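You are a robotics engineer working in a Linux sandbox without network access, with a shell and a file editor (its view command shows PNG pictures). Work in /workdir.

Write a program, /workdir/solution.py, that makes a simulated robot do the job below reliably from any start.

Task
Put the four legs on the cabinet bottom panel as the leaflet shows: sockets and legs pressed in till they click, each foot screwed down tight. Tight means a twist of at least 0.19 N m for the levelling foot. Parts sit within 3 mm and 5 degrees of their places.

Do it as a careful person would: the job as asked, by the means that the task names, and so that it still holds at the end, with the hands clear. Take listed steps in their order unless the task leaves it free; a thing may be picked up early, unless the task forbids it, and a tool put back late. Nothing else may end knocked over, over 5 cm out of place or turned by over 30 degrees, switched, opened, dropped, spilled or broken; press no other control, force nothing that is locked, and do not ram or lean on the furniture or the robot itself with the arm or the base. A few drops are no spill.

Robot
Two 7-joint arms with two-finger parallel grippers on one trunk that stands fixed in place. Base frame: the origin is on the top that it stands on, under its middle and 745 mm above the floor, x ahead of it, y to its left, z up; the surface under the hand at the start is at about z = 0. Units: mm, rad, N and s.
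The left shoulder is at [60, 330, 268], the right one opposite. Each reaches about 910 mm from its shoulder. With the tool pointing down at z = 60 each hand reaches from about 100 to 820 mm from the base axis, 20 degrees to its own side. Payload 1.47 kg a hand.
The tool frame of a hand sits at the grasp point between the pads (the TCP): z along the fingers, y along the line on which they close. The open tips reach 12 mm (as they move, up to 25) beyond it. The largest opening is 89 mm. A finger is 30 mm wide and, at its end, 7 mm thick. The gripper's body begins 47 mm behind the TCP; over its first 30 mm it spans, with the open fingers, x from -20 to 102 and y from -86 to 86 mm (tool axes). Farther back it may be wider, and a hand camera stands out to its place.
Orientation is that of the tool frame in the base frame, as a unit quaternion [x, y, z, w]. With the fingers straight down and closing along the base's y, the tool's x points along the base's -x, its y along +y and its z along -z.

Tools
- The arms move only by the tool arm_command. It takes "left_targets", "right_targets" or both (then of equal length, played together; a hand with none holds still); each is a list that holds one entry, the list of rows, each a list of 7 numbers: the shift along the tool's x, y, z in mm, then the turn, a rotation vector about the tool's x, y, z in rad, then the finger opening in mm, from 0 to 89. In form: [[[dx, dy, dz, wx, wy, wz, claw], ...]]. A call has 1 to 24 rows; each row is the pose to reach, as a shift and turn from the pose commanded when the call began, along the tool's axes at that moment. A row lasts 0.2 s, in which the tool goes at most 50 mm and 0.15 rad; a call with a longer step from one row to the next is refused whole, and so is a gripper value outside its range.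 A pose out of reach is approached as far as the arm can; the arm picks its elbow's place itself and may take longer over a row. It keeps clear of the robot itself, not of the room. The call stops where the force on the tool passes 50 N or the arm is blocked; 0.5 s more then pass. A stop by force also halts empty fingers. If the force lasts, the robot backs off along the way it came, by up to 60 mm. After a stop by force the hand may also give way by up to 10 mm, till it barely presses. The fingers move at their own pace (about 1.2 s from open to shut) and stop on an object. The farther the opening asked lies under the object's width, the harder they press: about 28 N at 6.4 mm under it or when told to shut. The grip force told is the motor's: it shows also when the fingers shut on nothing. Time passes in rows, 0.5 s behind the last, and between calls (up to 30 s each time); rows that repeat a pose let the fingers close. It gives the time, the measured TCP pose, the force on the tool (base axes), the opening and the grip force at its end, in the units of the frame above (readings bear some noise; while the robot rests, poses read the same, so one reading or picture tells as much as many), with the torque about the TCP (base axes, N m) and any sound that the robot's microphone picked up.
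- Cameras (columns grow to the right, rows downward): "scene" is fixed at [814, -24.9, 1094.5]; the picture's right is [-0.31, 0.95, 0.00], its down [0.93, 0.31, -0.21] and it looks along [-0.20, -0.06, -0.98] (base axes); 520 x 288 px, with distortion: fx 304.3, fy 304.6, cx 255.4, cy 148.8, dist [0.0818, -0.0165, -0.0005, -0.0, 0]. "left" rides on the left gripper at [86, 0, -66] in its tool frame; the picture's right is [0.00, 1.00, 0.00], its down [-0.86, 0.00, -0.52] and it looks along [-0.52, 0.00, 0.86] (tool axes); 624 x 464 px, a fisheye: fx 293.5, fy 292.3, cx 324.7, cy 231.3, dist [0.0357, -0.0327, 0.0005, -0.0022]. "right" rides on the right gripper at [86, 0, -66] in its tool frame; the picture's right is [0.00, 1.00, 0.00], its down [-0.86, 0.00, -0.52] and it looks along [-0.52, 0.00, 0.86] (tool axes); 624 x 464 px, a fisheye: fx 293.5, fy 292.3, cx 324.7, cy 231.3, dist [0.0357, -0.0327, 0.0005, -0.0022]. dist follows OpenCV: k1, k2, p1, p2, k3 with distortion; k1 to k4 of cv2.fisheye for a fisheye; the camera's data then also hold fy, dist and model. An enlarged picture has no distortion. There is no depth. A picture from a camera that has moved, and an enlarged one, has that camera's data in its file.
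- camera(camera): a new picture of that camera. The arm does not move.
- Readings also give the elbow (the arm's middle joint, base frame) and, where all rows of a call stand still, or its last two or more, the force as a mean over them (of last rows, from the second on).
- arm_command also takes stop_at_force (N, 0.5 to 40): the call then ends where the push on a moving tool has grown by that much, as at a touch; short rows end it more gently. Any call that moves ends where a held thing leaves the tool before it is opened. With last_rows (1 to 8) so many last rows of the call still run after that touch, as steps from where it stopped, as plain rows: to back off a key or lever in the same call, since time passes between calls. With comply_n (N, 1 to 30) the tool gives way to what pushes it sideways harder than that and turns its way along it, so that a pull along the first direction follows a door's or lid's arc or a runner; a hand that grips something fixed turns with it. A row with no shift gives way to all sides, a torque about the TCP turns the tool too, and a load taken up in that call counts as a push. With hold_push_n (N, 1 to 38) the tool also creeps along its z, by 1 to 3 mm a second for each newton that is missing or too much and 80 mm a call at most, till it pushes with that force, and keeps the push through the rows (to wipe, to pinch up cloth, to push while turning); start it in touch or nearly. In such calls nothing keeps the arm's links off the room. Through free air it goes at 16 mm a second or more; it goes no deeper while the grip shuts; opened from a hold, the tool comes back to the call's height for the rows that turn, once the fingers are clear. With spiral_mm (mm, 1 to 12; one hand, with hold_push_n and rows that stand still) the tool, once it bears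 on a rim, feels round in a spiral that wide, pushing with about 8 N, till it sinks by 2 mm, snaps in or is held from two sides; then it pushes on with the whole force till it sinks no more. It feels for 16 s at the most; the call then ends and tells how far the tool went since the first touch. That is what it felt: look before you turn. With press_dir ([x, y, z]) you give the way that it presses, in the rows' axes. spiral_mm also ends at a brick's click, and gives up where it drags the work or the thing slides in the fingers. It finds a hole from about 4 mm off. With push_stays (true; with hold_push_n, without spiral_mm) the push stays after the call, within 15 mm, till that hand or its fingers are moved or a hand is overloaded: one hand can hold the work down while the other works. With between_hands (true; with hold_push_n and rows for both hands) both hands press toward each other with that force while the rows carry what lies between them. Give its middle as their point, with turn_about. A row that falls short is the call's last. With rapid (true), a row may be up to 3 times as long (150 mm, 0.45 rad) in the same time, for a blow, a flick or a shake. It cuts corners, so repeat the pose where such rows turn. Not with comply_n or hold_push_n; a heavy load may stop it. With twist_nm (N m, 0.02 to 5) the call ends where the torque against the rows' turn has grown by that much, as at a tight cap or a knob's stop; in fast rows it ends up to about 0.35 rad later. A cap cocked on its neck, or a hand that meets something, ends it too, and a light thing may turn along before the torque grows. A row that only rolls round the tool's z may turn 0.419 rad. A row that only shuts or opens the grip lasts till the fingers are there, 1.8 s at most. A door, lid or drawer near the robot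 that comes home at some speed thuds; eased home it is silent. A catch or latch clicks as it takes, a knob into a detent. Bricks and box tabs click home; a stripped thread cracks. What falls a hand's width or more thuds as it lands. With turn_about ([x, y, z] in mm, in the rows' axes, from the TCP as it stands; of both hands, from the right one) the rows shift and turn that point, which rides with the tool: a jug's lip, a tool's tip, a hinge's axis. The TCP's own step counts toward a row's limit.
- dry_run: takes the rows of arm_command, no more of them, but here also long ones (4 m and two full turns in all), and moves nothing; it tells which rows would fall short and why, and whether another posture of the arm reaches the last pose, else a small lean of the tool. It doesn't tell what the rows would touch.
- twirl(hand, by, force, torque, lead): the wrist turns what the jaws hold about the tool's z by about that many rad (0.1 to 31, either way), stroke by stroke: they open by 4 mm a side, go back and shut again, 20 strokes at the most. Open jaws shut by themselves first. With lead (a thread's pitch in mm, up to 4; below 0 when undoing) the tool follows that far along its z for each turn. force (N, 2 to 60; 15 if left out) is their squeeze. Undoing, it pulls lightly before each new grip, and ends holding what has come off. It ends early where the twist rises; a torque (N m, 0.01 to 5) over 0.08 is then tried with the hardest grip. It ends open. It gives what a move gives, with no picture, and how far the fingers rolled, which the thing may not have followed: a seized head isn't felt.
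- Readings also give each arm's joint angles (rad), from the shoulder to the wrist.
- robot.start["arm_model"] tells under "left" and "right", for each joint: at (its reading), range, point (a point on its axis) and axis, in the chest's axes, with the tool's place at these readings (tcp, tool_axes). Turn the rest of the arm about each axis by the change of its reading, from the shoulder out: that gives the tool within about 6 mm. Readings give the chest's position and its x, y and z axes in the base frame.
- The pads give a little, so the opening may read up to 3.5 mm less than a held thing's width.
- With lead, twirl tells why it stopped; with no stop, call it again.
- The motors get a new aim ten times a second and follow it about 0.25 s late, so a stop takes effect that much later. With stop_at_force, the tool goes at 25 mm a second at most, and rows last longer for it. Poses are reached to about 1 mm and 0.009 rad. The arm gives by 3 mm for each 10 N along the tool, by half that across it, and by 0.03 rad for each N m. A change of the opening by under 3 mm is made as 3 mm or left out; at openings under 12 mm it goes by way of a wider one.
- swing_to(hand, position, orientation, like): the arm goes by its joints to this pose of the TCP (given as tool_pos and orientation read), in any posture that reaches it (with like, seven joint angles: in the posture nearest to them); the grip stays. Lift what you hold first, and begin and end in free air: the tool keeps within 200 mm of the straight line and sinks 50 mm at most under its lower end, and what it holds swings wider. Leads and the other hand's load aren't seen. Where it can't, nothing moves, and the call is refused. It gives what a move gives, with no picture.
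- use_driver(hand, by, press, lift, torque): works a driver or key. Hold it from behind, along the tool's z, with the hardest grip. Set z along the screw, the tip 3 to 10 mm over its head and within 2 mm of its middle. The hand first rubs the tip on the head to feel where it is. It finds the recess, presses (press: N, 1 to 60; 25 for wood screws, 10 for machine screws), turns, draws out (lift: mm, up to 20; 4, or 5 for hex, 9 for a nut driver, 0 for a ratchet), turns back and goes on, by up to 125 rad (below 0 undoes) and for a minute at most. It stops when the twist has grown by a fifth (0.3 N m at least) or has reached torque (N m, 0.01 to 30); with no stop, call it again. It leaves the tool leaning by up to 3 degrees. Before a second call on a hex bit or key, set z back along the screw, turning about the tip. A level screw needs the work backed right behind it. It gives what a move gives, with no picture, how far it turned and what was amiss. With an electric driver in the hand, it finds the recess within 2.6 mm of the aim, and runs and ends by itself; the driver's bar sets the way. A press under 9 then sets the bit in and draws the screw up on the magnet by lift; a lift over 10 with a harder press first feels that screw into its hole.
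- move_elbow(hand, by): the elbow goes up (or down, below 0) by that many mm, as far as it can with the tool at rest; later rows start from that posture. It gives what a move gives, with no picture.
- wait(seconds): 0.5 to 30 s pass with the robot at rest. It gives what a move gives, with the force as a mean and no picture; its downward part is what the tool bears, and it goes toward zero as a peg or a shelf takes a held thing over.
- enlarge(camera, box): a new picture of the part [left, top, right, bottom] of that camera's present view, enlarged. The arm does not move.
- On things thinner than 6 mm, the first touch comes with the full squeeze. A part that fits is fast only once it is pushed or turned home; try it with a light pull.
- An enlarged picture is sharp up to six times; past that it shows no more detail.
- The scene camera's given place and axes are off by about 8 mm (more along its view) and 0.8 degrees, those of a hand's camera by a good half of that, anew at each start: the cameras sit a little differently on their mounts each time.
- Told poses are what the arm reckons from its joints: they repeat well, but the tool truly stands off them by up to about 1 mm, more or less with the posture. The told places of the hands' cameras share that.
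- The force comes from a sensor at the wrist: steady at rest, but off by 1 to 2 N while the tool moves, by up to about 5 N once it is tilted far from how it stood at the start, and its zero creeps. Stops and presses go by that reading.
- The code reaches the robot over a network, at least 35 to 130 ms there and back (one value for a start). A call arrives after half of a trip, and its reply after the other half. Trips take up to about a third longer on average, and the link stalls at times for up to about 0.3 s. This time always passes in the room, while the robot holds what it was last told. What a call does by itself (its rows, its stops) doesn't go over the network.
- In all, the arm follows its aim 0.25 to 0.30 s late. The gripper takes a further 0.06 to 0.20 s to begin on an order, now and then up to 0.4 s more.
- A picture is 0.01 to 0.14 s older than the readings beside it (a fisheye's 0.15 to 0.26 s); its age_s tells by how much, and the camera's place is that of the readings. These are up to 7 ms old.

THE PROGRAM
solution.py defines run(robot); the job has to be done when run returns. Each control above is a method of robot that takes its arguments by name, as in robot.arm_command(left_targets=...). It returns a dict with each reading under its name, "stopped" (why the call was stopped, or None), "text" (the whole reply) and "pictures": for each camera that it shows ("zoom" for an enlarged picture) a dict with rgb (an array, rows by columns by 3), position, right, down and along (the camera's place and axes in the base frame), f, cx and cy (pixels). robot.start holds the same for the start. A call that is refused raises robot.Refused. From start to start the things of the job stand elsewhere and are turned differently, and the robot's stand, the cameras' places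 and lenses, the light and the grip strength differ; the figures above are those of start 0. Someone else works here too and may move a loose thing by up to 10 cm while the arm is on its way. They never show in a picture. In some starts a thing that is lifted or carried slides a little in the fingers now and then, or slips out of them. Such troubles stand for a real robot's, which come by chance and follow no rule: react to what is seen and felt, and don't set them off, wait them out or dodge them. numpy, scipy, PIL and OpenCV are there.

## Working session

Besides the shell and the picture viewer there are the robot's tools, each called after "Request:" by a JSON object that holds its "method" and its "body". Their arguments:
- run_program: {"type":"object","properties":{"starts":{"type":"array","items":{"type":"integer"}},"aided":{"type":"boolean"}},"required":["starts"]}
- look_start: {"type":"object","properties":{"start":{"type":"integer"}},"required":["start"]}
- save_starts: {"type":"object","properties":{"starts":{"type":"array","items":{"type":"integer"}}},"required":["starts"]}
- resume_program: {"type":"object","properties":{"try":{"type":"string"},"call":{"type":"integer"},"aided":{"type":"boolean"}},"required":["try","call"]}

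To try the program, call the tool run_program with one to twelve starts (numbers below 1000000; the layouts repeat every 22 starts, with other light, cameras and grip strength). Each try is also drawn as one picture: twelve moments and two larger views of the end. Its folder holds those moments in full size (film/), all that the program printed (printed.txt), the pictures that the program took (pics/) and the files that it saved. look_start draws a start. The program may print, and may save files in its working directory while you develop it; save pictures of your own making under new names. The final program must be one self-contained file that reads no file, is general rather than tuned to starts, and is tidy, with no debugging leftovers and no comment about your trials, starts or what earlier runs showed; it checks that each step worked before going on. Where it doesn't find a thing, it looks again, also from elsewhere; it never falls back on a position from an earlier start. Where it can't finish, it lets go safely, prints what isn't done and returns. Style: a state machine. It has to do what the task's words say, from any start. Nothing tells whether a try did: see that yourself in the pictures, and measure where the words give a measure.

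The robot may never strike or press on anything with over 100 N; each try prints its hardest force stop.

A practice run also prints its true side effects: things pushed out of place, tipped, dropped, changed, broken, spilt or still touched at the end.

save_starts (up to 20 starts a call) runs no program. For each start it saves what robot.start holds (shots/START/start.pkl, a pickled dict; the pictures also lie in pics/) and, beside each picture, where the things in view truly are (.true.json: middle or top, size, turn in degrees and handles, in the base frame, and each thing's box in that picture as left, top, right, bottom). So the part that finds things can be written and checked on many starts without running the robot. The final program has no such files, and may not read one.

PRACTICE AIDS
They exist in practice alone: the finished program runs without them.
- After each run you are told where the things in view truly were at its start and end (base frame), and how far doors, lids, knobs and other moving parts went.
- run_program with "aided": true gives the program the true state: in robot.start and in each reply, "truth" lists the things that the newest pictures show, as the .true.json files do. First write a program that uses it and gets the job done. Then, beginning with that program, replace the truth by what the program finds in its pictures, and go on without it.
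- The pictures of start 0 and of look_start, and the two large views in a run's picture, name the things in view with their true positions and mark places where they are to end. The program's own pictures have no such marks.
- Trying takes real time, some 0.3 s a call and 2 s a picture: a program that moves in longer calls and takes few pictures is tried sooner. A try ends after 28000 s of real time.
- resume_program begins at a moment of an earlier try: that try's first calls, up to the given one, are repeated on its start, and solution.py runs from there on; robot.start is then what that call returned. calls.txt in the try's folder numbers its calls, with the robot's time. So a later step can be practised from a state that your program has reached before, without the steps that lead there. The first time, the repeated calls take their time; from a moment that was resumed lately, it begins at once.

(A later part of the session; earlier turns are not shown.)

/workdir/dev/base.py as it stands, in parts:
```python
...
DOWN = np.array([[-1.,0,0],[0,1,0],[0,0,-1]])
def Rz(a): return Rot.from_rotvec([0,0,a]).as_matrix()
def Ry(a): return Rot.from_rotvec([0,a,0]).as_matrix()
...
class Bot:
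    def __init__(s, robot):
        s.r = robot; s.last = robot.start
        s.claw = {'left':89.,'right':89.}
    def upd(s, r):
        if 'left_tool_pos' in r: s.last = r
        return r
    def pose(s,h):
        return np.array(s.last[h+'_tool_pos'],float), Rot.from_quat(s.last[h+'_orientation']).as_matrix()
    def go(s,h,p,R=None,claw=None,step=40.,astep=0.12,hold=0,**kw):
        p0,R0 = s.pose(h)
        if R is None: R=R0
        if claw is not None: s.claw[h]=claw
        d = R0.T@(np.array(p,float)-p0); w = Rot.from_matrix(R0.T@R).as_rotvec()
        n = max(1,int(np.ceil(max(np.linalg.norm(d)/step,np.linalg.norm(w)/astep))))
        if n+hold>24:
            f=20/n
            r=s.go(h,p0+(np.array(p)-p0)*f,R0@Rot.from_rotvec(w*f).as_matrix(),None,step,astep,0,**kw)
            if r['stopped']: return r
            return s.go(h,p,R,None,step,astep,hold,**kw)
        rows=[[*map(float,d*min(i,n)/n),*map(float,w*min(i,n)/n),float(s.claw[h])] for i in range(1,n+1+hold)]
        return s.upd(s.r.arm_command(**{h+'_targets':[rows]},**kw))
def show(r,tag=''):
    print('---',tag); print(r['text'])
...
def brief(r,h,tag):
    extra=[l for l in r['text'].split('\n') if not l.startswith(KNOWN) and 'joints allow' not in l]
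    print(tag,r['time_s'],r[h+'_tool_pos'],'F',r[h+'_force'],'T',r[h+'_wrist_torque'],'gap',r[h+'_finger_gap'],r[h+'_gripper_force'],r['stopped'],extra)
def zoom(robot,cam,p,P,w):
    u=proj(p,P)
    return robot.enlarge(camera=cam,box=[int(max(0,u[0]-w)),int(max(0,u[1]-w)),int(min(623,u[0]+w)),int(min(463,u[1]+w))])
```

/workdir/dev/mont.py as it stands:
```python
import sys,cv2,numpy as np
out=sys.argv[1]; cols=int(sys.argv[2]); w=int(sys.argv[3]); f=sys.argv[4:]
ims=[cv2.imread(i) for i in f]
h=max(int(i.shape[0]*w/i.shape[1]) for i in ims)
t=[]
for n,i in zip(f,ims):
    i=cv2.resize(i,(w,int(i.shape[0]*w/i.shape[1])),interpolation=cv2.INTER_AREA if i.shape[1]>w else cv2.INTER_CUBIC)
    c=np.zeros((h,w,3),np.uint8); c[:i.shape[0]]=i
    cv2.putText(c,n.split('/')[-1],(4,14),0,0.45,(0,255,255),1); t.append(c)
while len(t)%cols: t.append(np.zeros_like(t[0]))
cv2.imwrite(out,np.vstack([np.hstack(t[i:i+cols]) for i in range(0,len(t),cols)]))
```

```bash
cd /workdir; python3 - <<'EOF'
s=open('dev/base.py').read()
s=s.replace("""        s.claw = {'left':89.,'right':89.}
""","""        s.claw = {'left':89.,'right':89.}
        s.cmd={h:s.meas(h) for h in s.claw}
    def sync(s,h): s.cmd[h]=s.meas(h)
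    def pose(s,h): return s.cmd[h]
""").replace("""    def pose(s,h):
        return np.array""","""    def meas(s,h):
        return np.array""").replace("""        return s.upd(s.r.arm_command(**{h+'_targets':[rows]},**kw))
""","""        r=s.upd(s.r.arm_command(**{h+'_targets':[rows]},**kw))
        s.cmd[h]=(np.array(p,float),R)
        if r['stopped'] or 'hold_push_n' in kw: s.cmd[h]=(s.meas(h)[0],R)
        return r
""")
open('dev/base.py','w').write(s)
EOF
cat dev/base.py > solution.py; cat >> solution.py <<'EOF'
def tr(robot,name,xy):
    r=robot.camera(camera='scene')
    print('   TRUE',[(t['centre'],t['yaw'],t['tilt'],t['foot_top_z']) for t in r['truth'] if t['name']==name and np.hypot(t['centre'][0]-xy[0],t['centre'][1]-xy[1])<40])
    r=robot.camera(camera='left')
    print('   TRUE',[(t['centre'],t['yaw'],t['tilt'],t['foot_top_z']) for t in r['truth'] if t['name']==name and np.hypot(t['centre'][0]-xy[0],t['centre'][1]-xy[1])<40])
def run(robot):
    b=Bot(robot); h='left'
    b.go('right',[450,-400,300],DOWN)
    b.go(h,[450,250,300],Rz(1.5)@DOWN)
    RL=Rz(np.pi)@DOWN
    b.go(h,[450,250,300],RL)
    T=(565,95)
    def pick(xy,z):
        b.go(h,[*xy,220],RL,claw=76)
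        r=b.go(h,[*xy,z],RL,step=25); brief(r,h,'down')
        r=b.go(h,[*xy,z],RL,claw=0); brief(r,h,'grip')
        r=b.go(h,[*xy,z+40],RL,step=15); brief(r,h,'lift')
        b.go(h,[*xy,220],RL)
        b.go(h,[*T,220],RL)
    def press(z0,z1):
        r=b.go(h,[*T,z0],RL,step=25); brief(r,h,'over')
        for z in np.arange(z0-1.5,z1,-1.5):
            r=b.go(h,[*T,z],RL,hold=1); brief(r,h,'p%.1f'%z)
            if r['stopped'] or r['left_force'][2]>36: break
    def release():
        r=b.go(h,b.meas(h)[0],RL); brief(r,h,'relax')
        r=b.go(h,b.pose(h)[0],RL,claw=76); brief(r,h,'open')
        b.go(h,[*T,230],RL)
    pick((580,229),53); press(65,34); tr(robot,'leg socket',T); release(); tr(robot,'leg socket',T)
    pick((390,229),100); press(146,100); tr(robot,'cabinet leg',T); release(); tr(robot,'cabinet leg',T)
    pick((485,229),49)
    r=b.go(h,[*T,185],RL,step=25)
    r=b.go(h,[*T,150],RL,step=2,stop_at_force=6); brief(r,h,'touch'); tr(robot,'levelling foot',T)
    for i in range(4):
        r=b.upd(robot.twirl(hand=h,by=12,force=15,torque=0.25,lead=3)); brief(r,h,'twirl'); print(r['left_orientation'],r['left_joint angles']); print([k for k in r if not k.startswith(('left_','right_'))])
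        tr(robot,'levelling foot',T)
    b.sync(h)
    b.go(h,b.pose(h)[0]+[0,0,80],claw=76)
    tr(robot,'levelling foot',T)
EOF
```

```text
(no output)
```

Request:
{"method": "run_program", "body": {"starts": [2], "aided": true}}

```text
start 2: the program ran to its end; ended at 143 s after 105 calls; force stops 0; side effects: none; picture: runs/007_start2/film.png
truly, at the start (base frame, mm): leg socket middle [580.0, -471.0, 31.0], turned 90.0 degrees; cabinet leg middle [390.0, -471.0, 59.0], turned 90.0 degrees; levelling foot middle [485.0, -471.0, 27.0], turned 90.0 degrees; leg socket middle [580.0, -379.0, 31.0], turned 90.0 degrees; cabinet leg middle [390.0, -379.0, 59.0], turned 90.0 degrees; levelling foot middle [485.0, -379.0, 27.0], turned 90.0 degrees; leg socket middle [580.0, 229.0, 31.0], turned 90.0 degrees; cabinet leg middle [390.0, 229.0, 59.0], turned 90.0 degrees; levelling foot middle [485.0, 229.0, 27.0], turned 90.0 degrees; leg socket middle [580.0, 321.0, 31.0], turned 90.0 degrees; cabinet leg middle [390.0, 321.0, 59.0], turned 90.0 degrees; levelling foot middle [485.0, 321.0, 27.0], turned 90.0 degrees; cabinet bottom panel middle [485.0, -75.0, 9.0], turned 90.0 degrees; leg holder middle [485.0, 275.0, 11.0], turned 90.0 degrees; cabinet base leaflet middle [201.0, -48.0, 133.0], turned 85.0 degrees; leg holder middle [485.0, -425.0, 11.0], turned 90.0 degrees
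truly, at the end (base frame, mm): leg socket middle [580.0, -471.0, 31.0], turned 90.0 degrees; cabinet leg middle [390.0, -471.0, 59.0], turned 90.0 degrees; levelling foot middle [485.0, -471.0, 27.0], turned 90.0 degrees; leg socket middle [580.0, -379.0, 31.0], turned 90.0 degrees; cabinet leg middle [390.0, -379.0, 59.0], turned 90.0 degrees; levelling foot middle [485.0, -379.0, 27.0], turned 90.0 degrees; leg socket middle [624.0, 105.0, 41.0], turned 104.0 degrees; cabinet leg middle [675.0, 116.0, 25.0], turned 108.0 degrees; levelling foot middle [566.0, 168.0, 42.0], turned 101.0 degrees; leg socket middle [580.0, 321.0, 31.0], turned 90.0 degrees; cabinet leg middle [390.0, 321.0, 59.0], turned 90.0 degrees; levelling foot middle [485.0, 321.0, 27.0], turned 90.0 degrees; cabinet bottom panel middle [485.0, -76.0, 9.0], turned 90.0 degrees; leg holder middle [485.0, 275.0, 11.0], turned 90.0 degrees; leg holder middle [485.0, -425.0, 11.0], turned 90.0 degrees; cabinet base leaflet middle [201.0, -48.0, 133.0], turned 85.0 degrees
5.0, 144.0])]
   TRUE [([574.0, 94.0, 89.0], 90.0, 4, [35.0, 144.0])]
relax 92.3 [574.9, 94.5, 124.3] F [0.9, 0.2, 2.4] T [-0.06, -0.08, 0.0] gap 34.7 27.0 None []
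open 93.8 [574.6, 94.9, 123.4] F [-0.3, 0.0, 0.1] T [-0.01, -0.04, -0.01] gap 75.5 0.0 None []
   TRUE []
   TRUE []
down 99.0 [485.1, 228.6, 49.1] F [-0.2, 0.1, -0.3] T [-0.02, -0.04, -0.01] gap 75.5 0.1 None []
grip 101.0 [484.4, 229.2, 48.7] F [-0.1, 0.0, 0.0] T [0.0, 0.0, -0.01] gap 55.8 27.3 None []
lift 102.3 [484.7, 229.6, 88.3] F [-0.4, -0.2, -0.5] T [0.03, -0.06, -0.01] gap 55.8 27.9 None []
touch 111.5 [565.1, 95.7, 149.8] F [0.1, 0.0, -0.7] T [-0.01, 0.01, -0.01] gap 55.8 27.7 None []
   TRUE [([566.0, 96.0, 128.0], 90.0, 0, [107.0, 150.0])]
   TRUE [([566.0, 96.0, 128.0], 90.0, 0, [107.0, 150.0])]
twirl 134.0 [564.6, 96.3, 146.0] F [-0.1, -0.2, 0.0] T [0.03, -0.01, -0.01] gap 0.0 23.0 the grip shut on nothing ['heard: thud', 'fingers rolled: 3.316', 'strokes: 2', 'stopped: the grip shut on nothing']
[0.996, -0.092, -0.003, 0.0] [0.363, 0.372, 0.08, 1.798, -0.033, 0.979, 0.272]
['stopped', 'text', 'time_s', 'chest position', 'chest axes', 'heard', 'fingers rolled', 'strokes', 'truth', 'pictures']
   TRUE []
   TRUE []
twirl 136.5 [564.6, 96.3, 146.0] F [-0.2, -0.3, 0.1] T [0.04, -0.03, -0.01] gap 0.0 23.1 the jaws are shut, and hold nothing ['fingers rolled: 0.0', 'strokes: 0', 'stopped: the jaws are shut, and hold nothing']
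[0.996, -0.092, -0.003, 0.0] [0.363, 0.372, 0.08, 1.798, -0.033, 0.979, 0.272]
['stopped', 'text', 'time_s', 'chest position', 'chest axes', 'fingers rolled', 'strokes', 'truth', 'pictures']
   TRUE []
   TRUE []
twirl 138.9 [564.6, 96.3, 146.0] F [0.0, -0.4, 0.1] T [0.05, 0.0, -0.01] gap 0.0 22.8 the jaws are shut, and hold nothing ['fingers rolled: 0.0', 'strokes: 0', 'stopped: the jaws are shut, and hold nothing']
[0.996, -0.092, -0.003, 0.0] [0.363, 0.372, 0.08, 1.798, -0.033, 0.979, 0.272]
['stopped', 'text', 'time_s', 'chest position', 'chest axes', 'fingers rolled', 'strokes', 'truth', 'pictures']
   TRUE []
   TRUE []
twirl 141.4 [564.6, 96.3, 146.0] F [-0.1, -0.3, 0.1] T [0.04, -0.01, -0.01] gap 0.0 23.1 the jaws are shut, and hold nothing ['fingers rolled: 0.0', 'strokes: 0', 'stopped: the jaws are shut, and hold nothing']
[0.996, -0.092, -0.003, 0.0] [0.363, 0.372, 0.08, 1.798, -0.033, 0.979, 0.272]
['stopped', 'text', 'time_s', 'chest position', 'chest axes', 'fingers rolled', 'strokes', 'truth', 'pictures']
   TRUE []
   TRUE []
   TRUE []
   TRUE []
```

```bash
cd /workdir; cat runs/007*/printed.txt
```

```text
down 12.8 [579.4, 229.0, 53.0] F [-0.1, -0.4, 0.0] T [0.06, -0.02, 0.0] gap 76.2 0.0 None []
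grip 15.8 [579.5, 229.1, 53.1] F [-1.4, -0.2, 0.7] T [0.0, -0.04, -0.01] gap 42.8 27.5 None []
lift 17.1 [579.8, 229.7, 92.9] F [0.4, -0.8, -0.6] T [0.13, 0.06, 0.0] gap 42.8 26.7 None []
over 22.1 [565.1, 94.7, 65.5] F [0.2, 0.0, -0.1] T [-0.01, 0.02, 0.0] gap 42.8 27.0 None []
p63.5 23.1 [564.7, 95.1, 63.2] F [0.1, -0.2, -0.1] T [0.02, 0.01, -0.01] gap 42.8 27.0 None []
p62.0 24.2 [564.8, 94.8, 61.9] F [-0.3, -0.5, -0.1] T [0.07, -0.05, 0.0] gap 42.8 26.6 None []
p60.5 25.3 [564.7, 95.3, 60.4] F [0.0, 0.0, 0.1] T [0.0, -0.01, 0.0] gap 42.8 27.2 None []
p59.0 26.4 [564.9, 95.2, 60.0] F [-0.8, 0.2, 2.8] T [0.01, 0.01, -0.01] gap 42.8 26.2 None []
p57.5 27.4 [565.4, 94.6, 60.2] F [-1.8, 0.7, 6.2] T [-0.01, 0.06, -0.02] gap 42.8 26.1 None []
p56.0 28.5 [565.6, 94.4, 60.2] F [-1.7, 1.0, 7.5] T [0.0, 0.02, -0.02] gap 42.8 26.2 None []
p54.5 29.6 [565.6, 94.5, 60.2] F [-2.5, 0.4, 9.1] T [-0.03, 0.03, -0.03] gap 42.8 26.5 None []
p53.0 30.7 [565.9, 94.5, 60.2] F [-4.1, 1.3, 12.7] T [-0.06, 0.08, -0.05] gap 42.8 26.9 None []
p51.5 31.8 [566.4, 94.2, 59.8] F [-4.5, 1.4, 13.9] T [-0.05, 0.1, -0.05] gap 42.8 26.6 None []
p50.0 32.8 [566.8, 94.0, 59.8] F [-5.8, 2.6, 17.1] T [-0.03, 0.1, -0.02] gap 42.8 27.1 None []
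p48.5 33.9 [566.9, 94.2, 59.7] F [-6.2, 3.0, 18.2] T [-0.01, 0.11, -0.01] gap 42.8 26.5 None []
p47.0 35.0 [568.1, 94.2, 59.2] F [-7.2, 3.6, 20.7] T [-0.01, 0.12, 0.0] gap 42.8 27.2 None []
p45.5 36.1 [568.2, 94.2, 59.2] F [-8.2, 4.2, 23.1] T [-0.03, 0.15, 0.02] gap 42.8 27.0 None []
p44.0 37.2 [568.3, 94.1, 59.2] F [-9.3, 4.8, 24.8] T [-0.08, 0.16, 0.03] gap 42.8 26.6 None []
p42.5 38.3 [568.5, 94.0, 59.1] F [-11.2, 5.6, 28.6] T [-0.07, 0.23, 0.01] gap 42.8 26.9 None []
p41.0 39.3 [568.5, 93.9, 59.1] F [-10.6, 5.9, 29.5] T [-0.08, 0.19, 0.02] gap 42.8 27.4 None []
p39.5 40.4 [568.6, 93.9, 58.9] F [-10.8, 5.0, 30.7] T [-0.1, 0.19, 0.03] gap 42.8 26.7 None []
p38.0 41.5 [568.3, 93.9, 58.5] F [-13.0, 5.7, 33.9] T [-0.03, 0.26, 0.03] gap 42.8 26.5 None []
p36.5 42.6 [568.2, 93.7, 58.1] F [-15.6, 6.5, 37.1] T [0.02, 0.4, 0.06] gap 42.8 26.8 None []
   TRUE [([569.0, 94.0, 37.0], 97.0, 1, [17.0, 57.0])]
   TRUE [([569.0, 94.0, 37.0], 97.0, 1, [17.0, 57.0])]
relax 43.8 [568.1, 93.5, 58.2] F [-0.9, -0.1, 1.1] T [-0.02, -0.09, -0.01] gap 42.8 26.8 None []
open 45.2 [568.2, 93.5, 58.2] F [-0.6, -0.1, 0.2] T [0.01, -0.09, 0.0] gap 75.5 0.1 None []
   TRUE [([566.0, 94.0, 37.0], 100.0, 5, [14.0, 60.0])]
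   TRUE [([566.0, 94.0, 37.0], 100.0, 5, [14.0, 60.0])]
down 51.0 [389.6, 229.1, 99.8] F [0.1, 0.0, 0.4] T [0.01, 0.01, -0.01] gap 75.5 0.2 None []
grip 53.2 [389.5, 229.2, 100.0] F [-0.1, -0.2, 0.3] T [0.03, -0.02, -0.01] gap 34.7 27.1 None []
lift 54.5 [389.6, 229.3, 140.4] F [-0.4, -0.1, -0.5] T [0.01, -0.06, -0.01] gap 34.7 27.4 None []
over 58.7 [564.7, 95.0, 146.1] F [-0.3, 0.0, -0.3] T [0.0, -0.05, -0.01] gap 34.7 27.1 None []
p144.5 59.8 [564.9, 95.3, 144.5] F [0.0, 0.1, -0.1] T [-0.01, 0.0, -0.01] gap 34.7 27.1 None []
p143.0 60.9 [564.7, 95.2, 142.9] F [0.0, 0.2, -0.3] T [-0.04, -0.01, -0.01] gap 34.7 27.1 None []
p141.5 61.9 [564.7, 95.2, 141.7] F [-0.1, 0.3, 0.0] T [-0.05, -0.01, -0.01] gap 34.7 26.9 None []
p140.0 63.0 [565.1, 95.1, 139.5] F [0.3, -0.1, -0.2] T [0.02, 0.04, -0.01] gap 34.7 27.3 None []
p138.5 64.1 [564.9, 95.3, 138.2] F [-0.1, -0.5, -0.5] T [0.06, -0.02, -0.01] gap 34.7 26.4 None []
p137.0 65.2 [564.8, 95.3, 137.1] F [-0.1, -0.1, -0.5] T [0.01, -0.02, 0.0] gap 34.7 27.3 None []
p135.5 66.2 [565.1, 95.4, 135.1] F [-0.1, 0.1, 0.0] T [-0.02, -0.03, -0.01] gap 34.7 26.5 None []
p134.0 67.3 [565.0, 95.3, 133.8] F [0.1, 0.0, 0.2] T [-0.01, -0.04, -0.01] gap 34.7 27.1 None []
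p132.5 68.4 [565.0, 95.1, 132.6] F [-0.1, -0.2, 0.0] T [0.02, -0.08, -0.01] gap 34.7 26.7 None []
p131.0 69.5 [565.5, 95.4, 131.5] F [0.4, 0.3, 1.6] T [-0.02, -0.16, 0.0] gap 34.7 27.0 None []
p129.5 70.6 [565.4, 95.4, 131.4] F [0.7, 0.6, 3.1] T [-0.03, -0.23, 0.01] gap 34.7 27.1 None []
p128.0 71.6 [566.0, 94.9, 131.0] F [0.9, 0.3, 4.6] T [-0.07, -0.23, 0.01] gap 34.7 26.8 None []
p126.5 72.7 [566.5, 94.3, 130.8] F [0.3, 0.7, 6.4] T [-0.04, -0.16, 0.0] gap 34.7 26.9 None []
p125.0 73.8 [566.8, 94.5, 130.8] F [-1.0, 1.0, 9.6] T [-0.09, 0.0, -0.01] gap 34.7 26.9 None []
p123.5 74.9 [566.6, 94.5, 130.8] F [-1.0, 1.0, 10.7] T [-0.08, -0.04, -0.01] gap 34.7 27.6 None []
p122.0 76.0 [566.7, 94.5, 130.8] F [-1.7, 1.8, 14.0] T [-0.08, 0.07, -0.02] gap 34.7 26.7 None []
p120.5 77.0 [566.9, 94.5, 130.8] F [-2.3, 2.0, 15.6] T [-0.06, 0.13, -0.03] gap 34.7 26.8 None []
p119.0 78.1 [567.3, 94.6, 130.9] F [-3.0, 2.6, 18.5] T [-0.04, 0.19, -0.04] gap 34.7 27.2 None []
p117.5 79.2 [568.5, 94.5, 130.7] F [-3.6, 2.3, 19.5] T [0.02, 0.06, -0.03] gap 34.7 26.9 None []
p116.0 80.3 [568.5, 94.5, 130.7] F [-3.4, 3.0, 22.2] T [0.04, 0.07, -0.04] gap 34.7 27.2 None []
p114.5 81.3 [569.0, 94.4, 130.6] F [-3.5, 3.2, 23.3] T [0.06, 0.05, -0.03] gap 34.7 27.0 None []
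p113.0 82.4 [570.9, 94.6, 130.7] F [-2.6, 3.8, 25.3] T [0.02, 0.05, -0.03] gap 34.7 26.7 None []
p111.5 83.5 [571.3, 94.5, 130.7] F [-2.3, 4.0, 26.5] T [0.04, 0.06, -0.03] gap 34.7 27.0 None []
p110.0 84.6 [571.2, 94.5, 130.6] F [-2.1, 4.3, 27.7] T [0.04, 0.0, -0.02] gap 34.7 27.2 None []
p108.5 85.7 [572.3, 94.4, 130.4] F [-1.9, 4.6, 29.8] T [0.05, -0.01, -0.02] gap 34.7 27.4 None []
p107.0 86.8 [572.8, 94.5, 130.3] F [-1.2, 4.8, 30.7] T [0.05, -0.01, -0.01] gap 34.7 27.2 None []
p105.5 87.8 [573.9, 94.7, 129.6] F [-0.7, 5.2, 31.8] T [0.02, -0.1, -0.01] gap 34.7 27.2 None []
p104.0 88.9 [574.3, 94.8, 128.1] F [0.5, 5.2, 32.0] T [0.01, -0.08, 0.01] gap 34.7 27.0 None []
p102.5 90.0 [574.3, 94.8, 127.9] F [0.3, 5.2, 32.9] T [0.02, -0.06, 0.0] gap 34.7 27.3 None []
p101.0 91.1 [574.6, 94.6, 123.8] F [0.6, 5.0, 30.7] T [0.0, -0.04, 0.0] gap 34.7 27.2 None []
   TRUE [([574.0, 94.0, 89.0], 90.0, 4, [35.0, 144.0])]
   TRUE [([574.0, 94.0, 89.0], 90.0, 4, [35.0, 144.0])]
relax 92.3 [574.9, 94.5, 124.3] F [0.9, 0.2, 2.4] T [-0.06, -0.08, 0.0] gap 34.7 27.0 None []
open 93.8 [574.6, 94.9, 123.4] F [-0.3, 0.0, 0.1] T [-0.01, -0.04, -0.01] gap 75.5 0.0 None []
   TRUE []
   TRUE []
down 99.0 [485.1, 228.6, 49.1] F [-0.2, 0.1, -0.3] T [-0.02, -0.04, -0.01] gap 75.5 0.1 None []
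grip 101.0 [484.4, 229.2, 48.7] F [-0.1, 0.0, 0.0] T [0.0, 0.0, -0.01] gap 55.8 27.3 None []
lift 102.3 [484.7, 229.6, 88.3] F [-0.4, -0.2, -0.5] T [0.03, -0.06, -0.01] gap 55.8 27.9 None []
touch 111.5 [565.1, 95.7, 149.8] F [0.1, 0.0, -0.7] T [-0.01, 0.01, -0.01] gap 55.8 27.7 None []
   TRUE [([566.0, 96.0, 128.0], 90.0, 0, [107.0, 150.0])]
   TRUE [([566.0, 96.0, 128.0], 90.0, 0, [107.0, 150.0])]
twirl 134.0 [564.6, 96.3, 146.0] F [-0.1, -0.2, 0.0] T [0.03, -0.01, -0.01] gap 0.0 23.0 the grip shut on nothing ['heard: thud', 'fingers rolled: 3.316', 'strokes: 2', 'stopped: the grip shut on nothing']
[0.996, -0.092, -0.003, 0.0] [0.363, 0.372, 0.08, 1.798, -0.033, 0.979, 0.272]
['stopped', 'text', 'time_s', 'chest position', 'chest axes', 'heard', 'fingers rolled', 'strokes', 'truth', 'pictures']
   TRUE []
   TRUE []
twirl 136.5 [564.6, 96.3, 146.0] F [-0.2, -0.3, 0.1] T [0.04, -0.03, -0.01] gap 0.0 23.1 the jaws are shut, and hold nothing ['fingers rolled: 0.0', 'strokes: 0', 'stopped: the jaws are shut, and hold nothing']
[0.996, -0.092, -0.003, 0.0] [0.363, 0.372, 0.08, 1.798, -0.033, 0.979, 0.272]
['stopped', 'text', 'time_s', 'chest position', 'chest axes', 'fingers rolled', 'strokes', 'truth', 'pictures']
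   TRUE []
   TRUE []
twirl 138.9 [564.6, 96.3, 146.0] F [0.0, -0.4, 0.1] T [0.05, 0.0, -0.01] gap 0.0 22.8 the jaws are shut, and hold nothing ['fingers rolled: 0.0', 'strokes: 0', 'stopped: the jaws are shut, and hold nothing']
[0.996, -0.092, -0.003, 0.0] [0.363, 0.372, 0.08, 1.798, -0.033, 0.979, 0.272]
['stopped', 'text', 'time_s', 'chest position', 'chest axes', 'fingers rolled', 'strokes', 'truth', 'pictures']
   TRUE []
   TRUE []
twirl 141.4 [564.6, 96.3, 146.0] F [-0.1, -0.3, 0.1] T [0.04, -0.01, -0.01] gap 0.0 23.1 the jaws are shut, and hold nothing ['fingers rolled: 0.0', 'strokes: 0', 'stopped: the jaws are shut, and hold nothing']
[0.996, -0.092, -0.003, 0.0] [0.363, 0.372, 0.08, 1.798, -0.033, 0.979, 0.272]
['stopped', 'text', 'time_s', 'chest position', 'chest axes', 'fingers rolled', 'strokes', 'truth', 'pictures']
   TRUE []
   TRUE []
   TRUE []
   TRUE []
```

```bash
cd /workdir; python3 dev/mont.py pics/b.png 2 800 $(ls runs/007_start2/pics/*left.png | sed -n 2,5p)
```

```text
(no output)
```

View /workdir/pics/b.png

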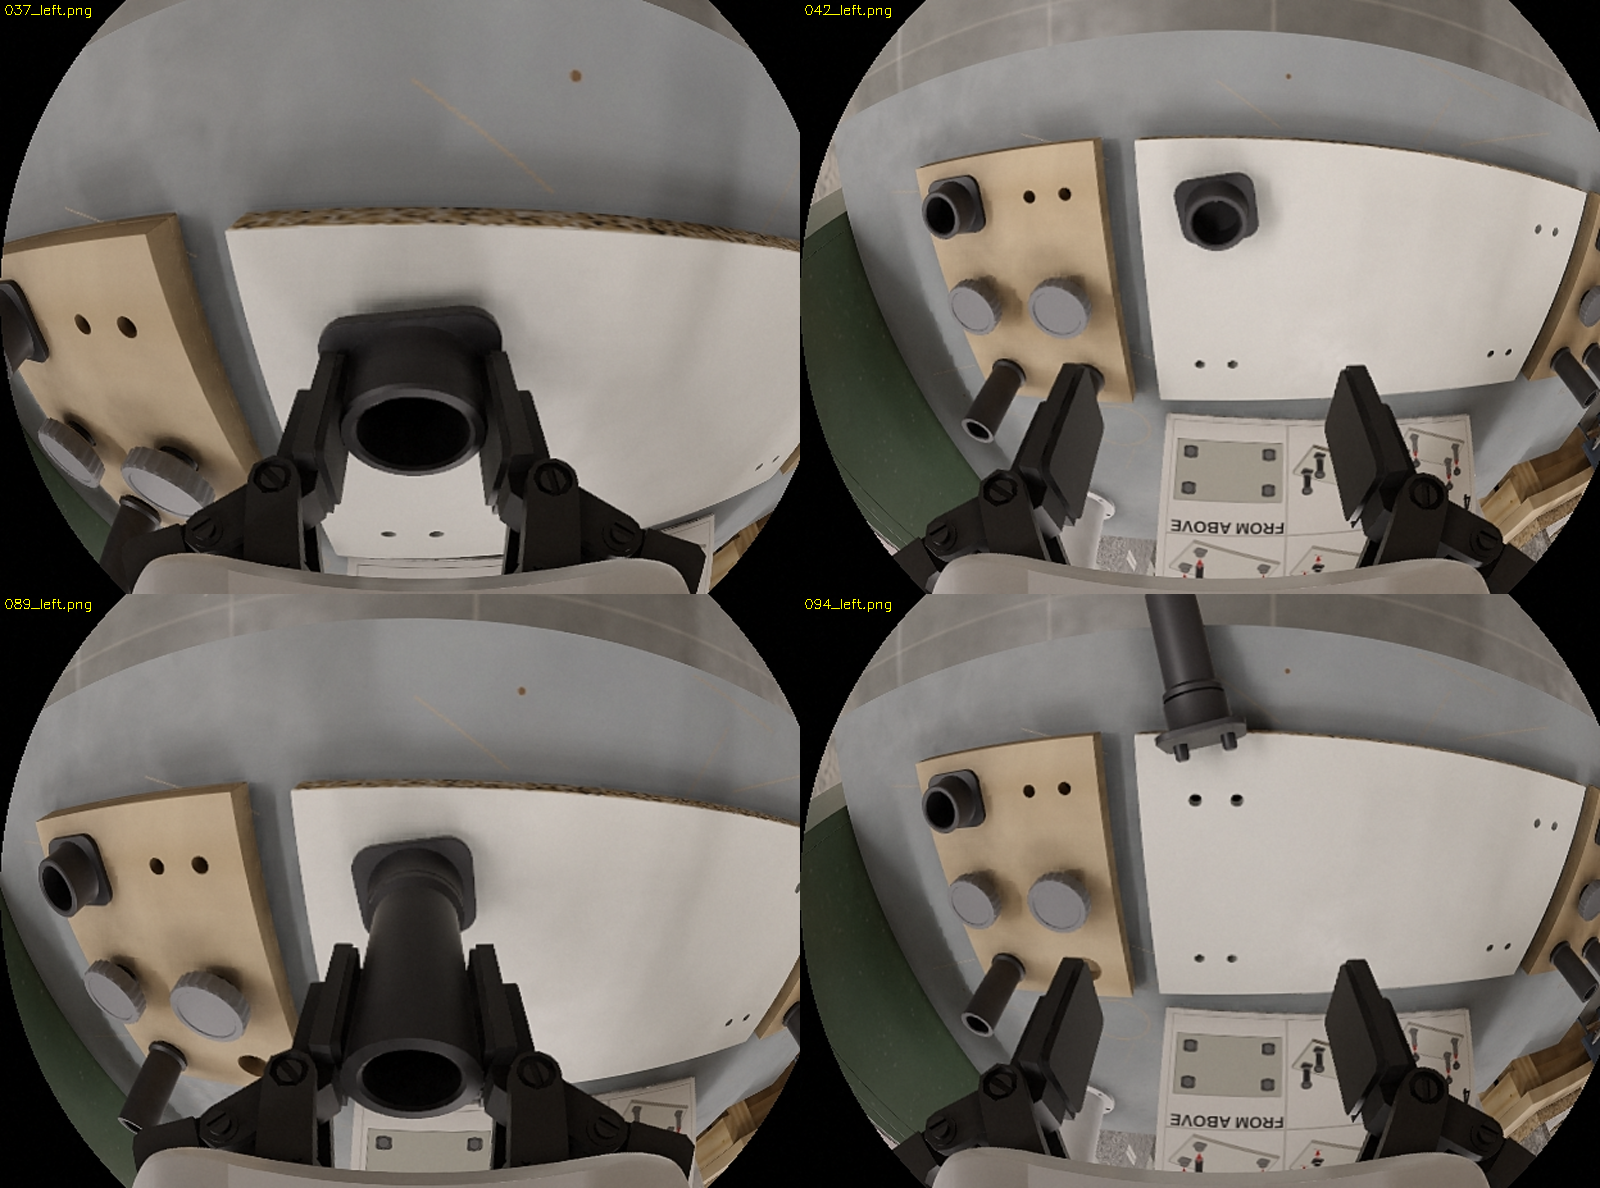

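```bash
cd /workdir; cat dev/base.py > solution.py; cat >> solution.py <<'EOF'
def run(robot):
    b=Bot(robot)
    tr=robot.start['truth']
    pc=np.array([t for t in tr if 'panel' in t['name']][0]['centre'])
    hs=sorted([t for t in tr if 'holder' in t['name']],key=lambda t:t['centre'][1])
    b.go('right',[450,pc[1]-380,300],DOWN)
    for h,sg,hold in (('left',1,hs[1]),('right',-1,hs[0])):
        c=np.array([pc[0],pc[1]+sg*170,0.])
        def shot(p,yaw,tilt=0):
            R=Rz(sg*yaw)@DOWN@Ry(tilt)
            b.go(h,p,R,hold=2); robot.camera(camera=h)
        shot(c+[0,0,260],0.3)
        shot(c+[0,0,260],1.57)
        shot(c+[0,0,260],3.14)
        shot(c+[0,0,260],4.71)
        shot(c+[0,0,130],4.71)
        shot(c+[0,0,130],3.14)
        shot(c+[0,0,130],1.57)
        shot(c+[0,0,130],3.14)
        shot(c+[80,0,130],3.14)
        shot(c+[80,0,70],3.14)
        shot(c+[-80,0,70],3.14)
        shot(c+[-80,0,130],3.14)
        shot(c+[0,-sg*170,200],3.14)
        hc=np.array([*hold['centre'][:2],0.])
        shot(hc+[0,0,260],3.14)
        shot(hc+[0,46,160],3.14); p=robot.camera(camera=h)['pictures'][h]; zoom(robot,h,p,hc+[95,46,30],70)
        shot(hc+[-90,46,160],3.14); p=robot.camera(camera=h)['pictures'][h]; zoom(robot,h,p,hc+[0,46,45],70)
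        shot(hc+[-150,46,200],3.14); p=robot.camera(camera=h)['pictures'][h]; zoom(robot,h,p,hc+[-95,46,100],70)
        b.go(h,[450,pc[1]+sg*400,300])
EOF
```

```text
(no output)
```

Request:
{"method": "run_program", "body": {"starts": [0,1,5], "aided": true}}

```text
start 0: the program ran to its end; ended at 90 s after 83 calls; force stops 0; side effects: none; picture: runs/008_start0/film.png
truly, at the start (base frame, mm): leg socket middle [590.0, -476.0, 31.0], turned 93.0 degrees; cabinet leg middle [400.0, -486.0, 59.0], turned 93.0 degrees; levelling foot middle [495.0, -481.0, 27.0], turned 93.0 degrees; leg socket middle [585.0, -384.0, 31.0], turned 93.0 degrees; cabinet leg middle [395.0, -394.0, 59.0], turned 93.0 degrees; levelling foot middle [490.0, -389.0, 27.0], turned 93.0 degrees; leg socket middle [580.0, 229.0, 31.0], turned 90.0 degrees; cabinet leg middle [390.0, 229.0, 59.0], turned 90.0 degrees; levelling foot middle [485.0, 229.0, 27.0], turned 90.0 degrees; leg socket middle [580.0, 321.0, 31.0], turned 90.0 degrees; cabinet leg middle [390.0, 321.0, 59.0], turned 90.0 degrees; levelling foot middle [485.0, 321.0, 27.0], turned 90.0 degrees; leg holder middle [485.0, 275.0, 11.0], turned 90.0 degrees; cabinet bottom panel middle [485.0, -75.0, 9.0], turned 90.0 degrees; cabinet base leaflet middle [182.0, -45.0, 133.0], turned 93.0 degrees; leg holder middle [492.0, -435.0, 11.0], turned 93.0 degrees
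truly, at the end (base frame, mm): leg socket middle [590.0, -476.0, 31.0], turned 93.0 degrees; cabinet leg middle [400.0, -486.0, 59.0], turned 93.0 degrees; levelling foot middle [495.0, -481.0, 27.0], turned 93.0 degrees; leg socket middle [585.0, -384.0, 31.0], turned 93.0 degrees; cabinet leg middle [395.0, -394.0, 59.0], turned 93.0 degrees; levelling foot middle [490.0, -389.0, 27.0], turned 93.0 degrees; leg socket middle [580.0, 229.0, 31.0], turned 90.0 degrees; cabinet leg middle [390.0, 229.0, 59.0], turned 90.0 degrees; levelling foot middle [485.0, 229.0, 27.0], turned 90.0 degrees; leg socket middle [580.0, 321.0, 31.0], turned 90.0 degrees; cabinet leg middle [390.0, 321.0, 59.0], turned 90.0 degrees; levelling foot middle [485.0, 321.0, 27.0], turned 90.0 degrees; leg holder middle [492.0, -435.0, 11.0], turned 93.0 degrees; leg holder middle [485.0, 275.0, 11.0], turned 90.0 degrees

start 1: the program ran to its end; ended at 84 s after 83 calls; force stops 0; side effects: none; picture: runs/008_start1/film.png
truly, at the start (base frame, mm): leg socket middle [590.0, -578.0, 31.0], turned 93.0 degrees; cabinet leg middle [400.0, -588.0, 59.0], turned 93.0 degrees; levelling foot middle [495.0, -583.0, 27.0], turned 93.0 degrees; leg socket middle [585.0, -486.0, 31.0], turned 93.0 degrees; cabinet leg middle [395.0, -496.0, 59.0], turned 93.0 degrees; levelling foot middle [490.0, -491.0, 27.0], turned 93.0 degrees; leg socket middle [579.0, 144.0, 31.0], turned 93.0 degrees; cabinet leg middle [389.0, 133.0, 59.0], turned 93.0 degrees; levelling foot middle [484.0, 138.0, 27.0], turned 93.0 degrees; leg socket middle [573.0, 236.0, 31.0], turned 93.0 degrees; cabinet leg middle [384.0, 225.0, 59.0], turned 93.0 degrees; levelling foot middle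 [479.0, 230.0, 27.0], turned 93.0 degrees; leg holder middle [492.0, -537.0, 11.0], turned 93.0 degrees; cabinet base leaflet middle [190.0, -64.0, 133.0], turned 92.0 degrees; leg holder middle [481.0, 184.0, 11.0], turned 93.0 degrees; cabinet bottom panel middle [485.0, -175.0, 9.0], turned 90.0 degrees
truly, at the end (base frame, mm): leg socket middle [590.0, -578.0, 31.0], turned 93.0 degrees; cabinet leg middle [400.0, -588.0, 59.0], turned 93.0 degrees; levelling foot middle [495.0, -583.0, 27.0], turned 93.0 degrees; leg socket middle [585.0, -486.0, 31.0], turned 93.0 degrees; cabinet leg middle [395.0, -496.0, 59.0], turned 93.0 degrees; levelling foot middle [490.0, -491.0, 27.0], turned 93.0 degrees; leg socket middle [579.0, 144.0, 31.0], turned 93.0 degrees; cabinet leg middle [389.0, 133.0, 59.0], turned 93.0 degrees; levelling foot middle [484.0, 138.0, 27.0], turned 93.0 degrees; leg socket middle [573.0, 236.0, 31.0], turned 93.0 degrees; cabinet leg middle [384.0, 225.0, 59.0], turned 93.0 degrees; levelling foot middle [479.0, 230.0, 27.0], turned 93.0 degrees; cabinet base leaflet middle [268.0, -83.0, 133.0], turned 94.0 degrees; leg holder middle [481.0, 184.0, 11.0], turned 93.0 degrees; cabinet bottom panel middle [506.0, -177.0, 9.0], turned 93.0 degrees

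start 5: the program ran to its end; ended at 91 s after 83 calls; force stops 0; side effects: none; picture: runs/008_start5/film.png
truly, at the start (base frame, mm): leg socket middle [580.0, -471.0, 31.0], turned 90.0 degrees; cabinet leg middle [390.0, -471.0, 59.0], turned 90.0 degrees; levelling foot middle [485.0, -471.0, 27.0], turned 90.0 degrees; leg socket middle [580.0, -379.0, 31.0], turned 90.0 degrees; cabinet leg middle [390.0, -379.0, 59.0], turned 90.0 degrees; levelling foot middle [485.0, -379.0, 27.0], turned 90.0 degrees; leg socket middle [556.0, 238.0, 31.0], turned 87.0 degrees; cabinet leg middle [366.0, 248.0, 59.0], turned 87.0 degrees; levelling foot middle [461.0, 243.0, 27.0], turned 87.0 degrees; leg socket middle [560.0, 330.0, 31.0], turned 87.0 degrees; cabinet leg middle [371.0, 340.0, 59.0], turned 87.0 degrees; levelling foot middle [465.0, 335.0, 27.0], turned 87.0 degrees; leg holder middle [463.0, 289.0, 11.0], turned 87.0 degrees; cabinet bottom panel middle [485.0, -75.0, 9.0], turned 90.0 degrees; cabinet base leaflet middle [189.0, -37.0, 133.0], turned 91.0 degrees; leg holder middle [485.0, -425.0, 11.0], turned 90.0 degrees
truly, at the end (base frame, mm): leg socket middle [580.0, -471.0, 31.0], turned 90.0 degrees; cabinet leg middle [390.0, -471.0, 59.0], turned 90.0 degrees; levelling foot middle [485.0, -471.0, 27.0], turned 90.0 degrees; leg socket middle [580.0, -379.0, 31.0], turned 90.0 degrees; cabinet leg middle [390.0, -379.0, 59.0], turned 90.0 degrees; levelling foot middle [485.0, -379.0, 27.0], turned 90.0 degrees; leg socket middle [556.0, 238.0, 31.0], turned 87.0 degrees; cabinet leg middle [366.0, 248.0, 59.0], turned 87.0 degrees; levelling foot middle [461.0, 243.0, 27.0], turned 87.0 degrees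; leg socket middle [560.0, 330.0, 31.0], turned 87.0 degrees; cabinet leg middle [371.0, 340.0, 59.0], turned 87.0 degrees; levelling foot middle [465.0, 335.0, 27.0], turned 87.0 degrees; leg holder middle [463.0, 289.0, 11.0], turned 87.0 degrees; leg holder middle [485.0, -425.0, 11.0], turned 90.0 degrees
```

View /workdir/runs/008_start1/film.png

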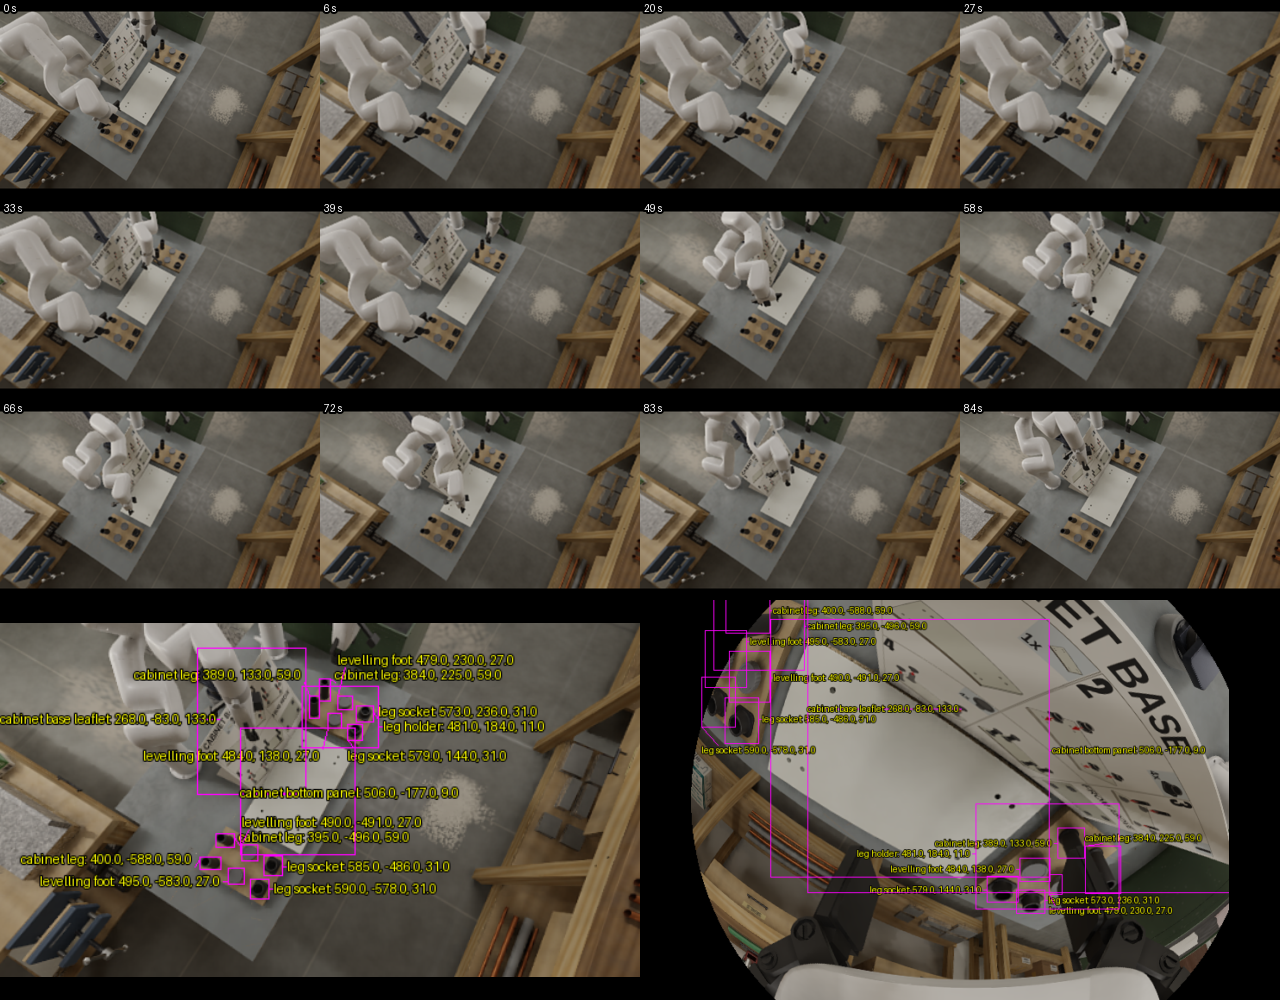

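```bash
cd /workdir; python3 dev/mont.py pics/b.png 5 400 $(ls runs/008_start1/pics/*left.png | head -20);  python3 dev/mont.py pics/a.png 3 600 runs/008_start0/pics/*zoom.png; cat runs/008_start1/printed.txt; head -30 runs/008_start1/calls.txt
```

```text
1 1.2 s arm_command
2 3.0 s arm_command
3 3.0 s camera
4 6.2 s arm_command
5 6.3 s camera
6 10.1 s arm_command
7 10.1 s camera
8 13.9 s arm_command
9 13.9 s camera
10 15.7 s arm_command
11 15.8 s camera
12 19.6 s arm_command
13 19.6 s camera
14 23.4 s arm_command
15 23.4 s camera
16 27.2 s arm_command
17 27.3 s camera
18 28.6 s arm_command
19 28.7 s camera
20 30.1 s arm_command
21 30.1 s camera
22 31.9 s arm_command
23 32.0 s camera
24 33.4 s arm_command
25 33.4 s camera
26 35.6 s arm_command
27 35.7 s camera
28 38.6 s arm_command
29 38.7 s camera
30 40.3 s arm_command
```

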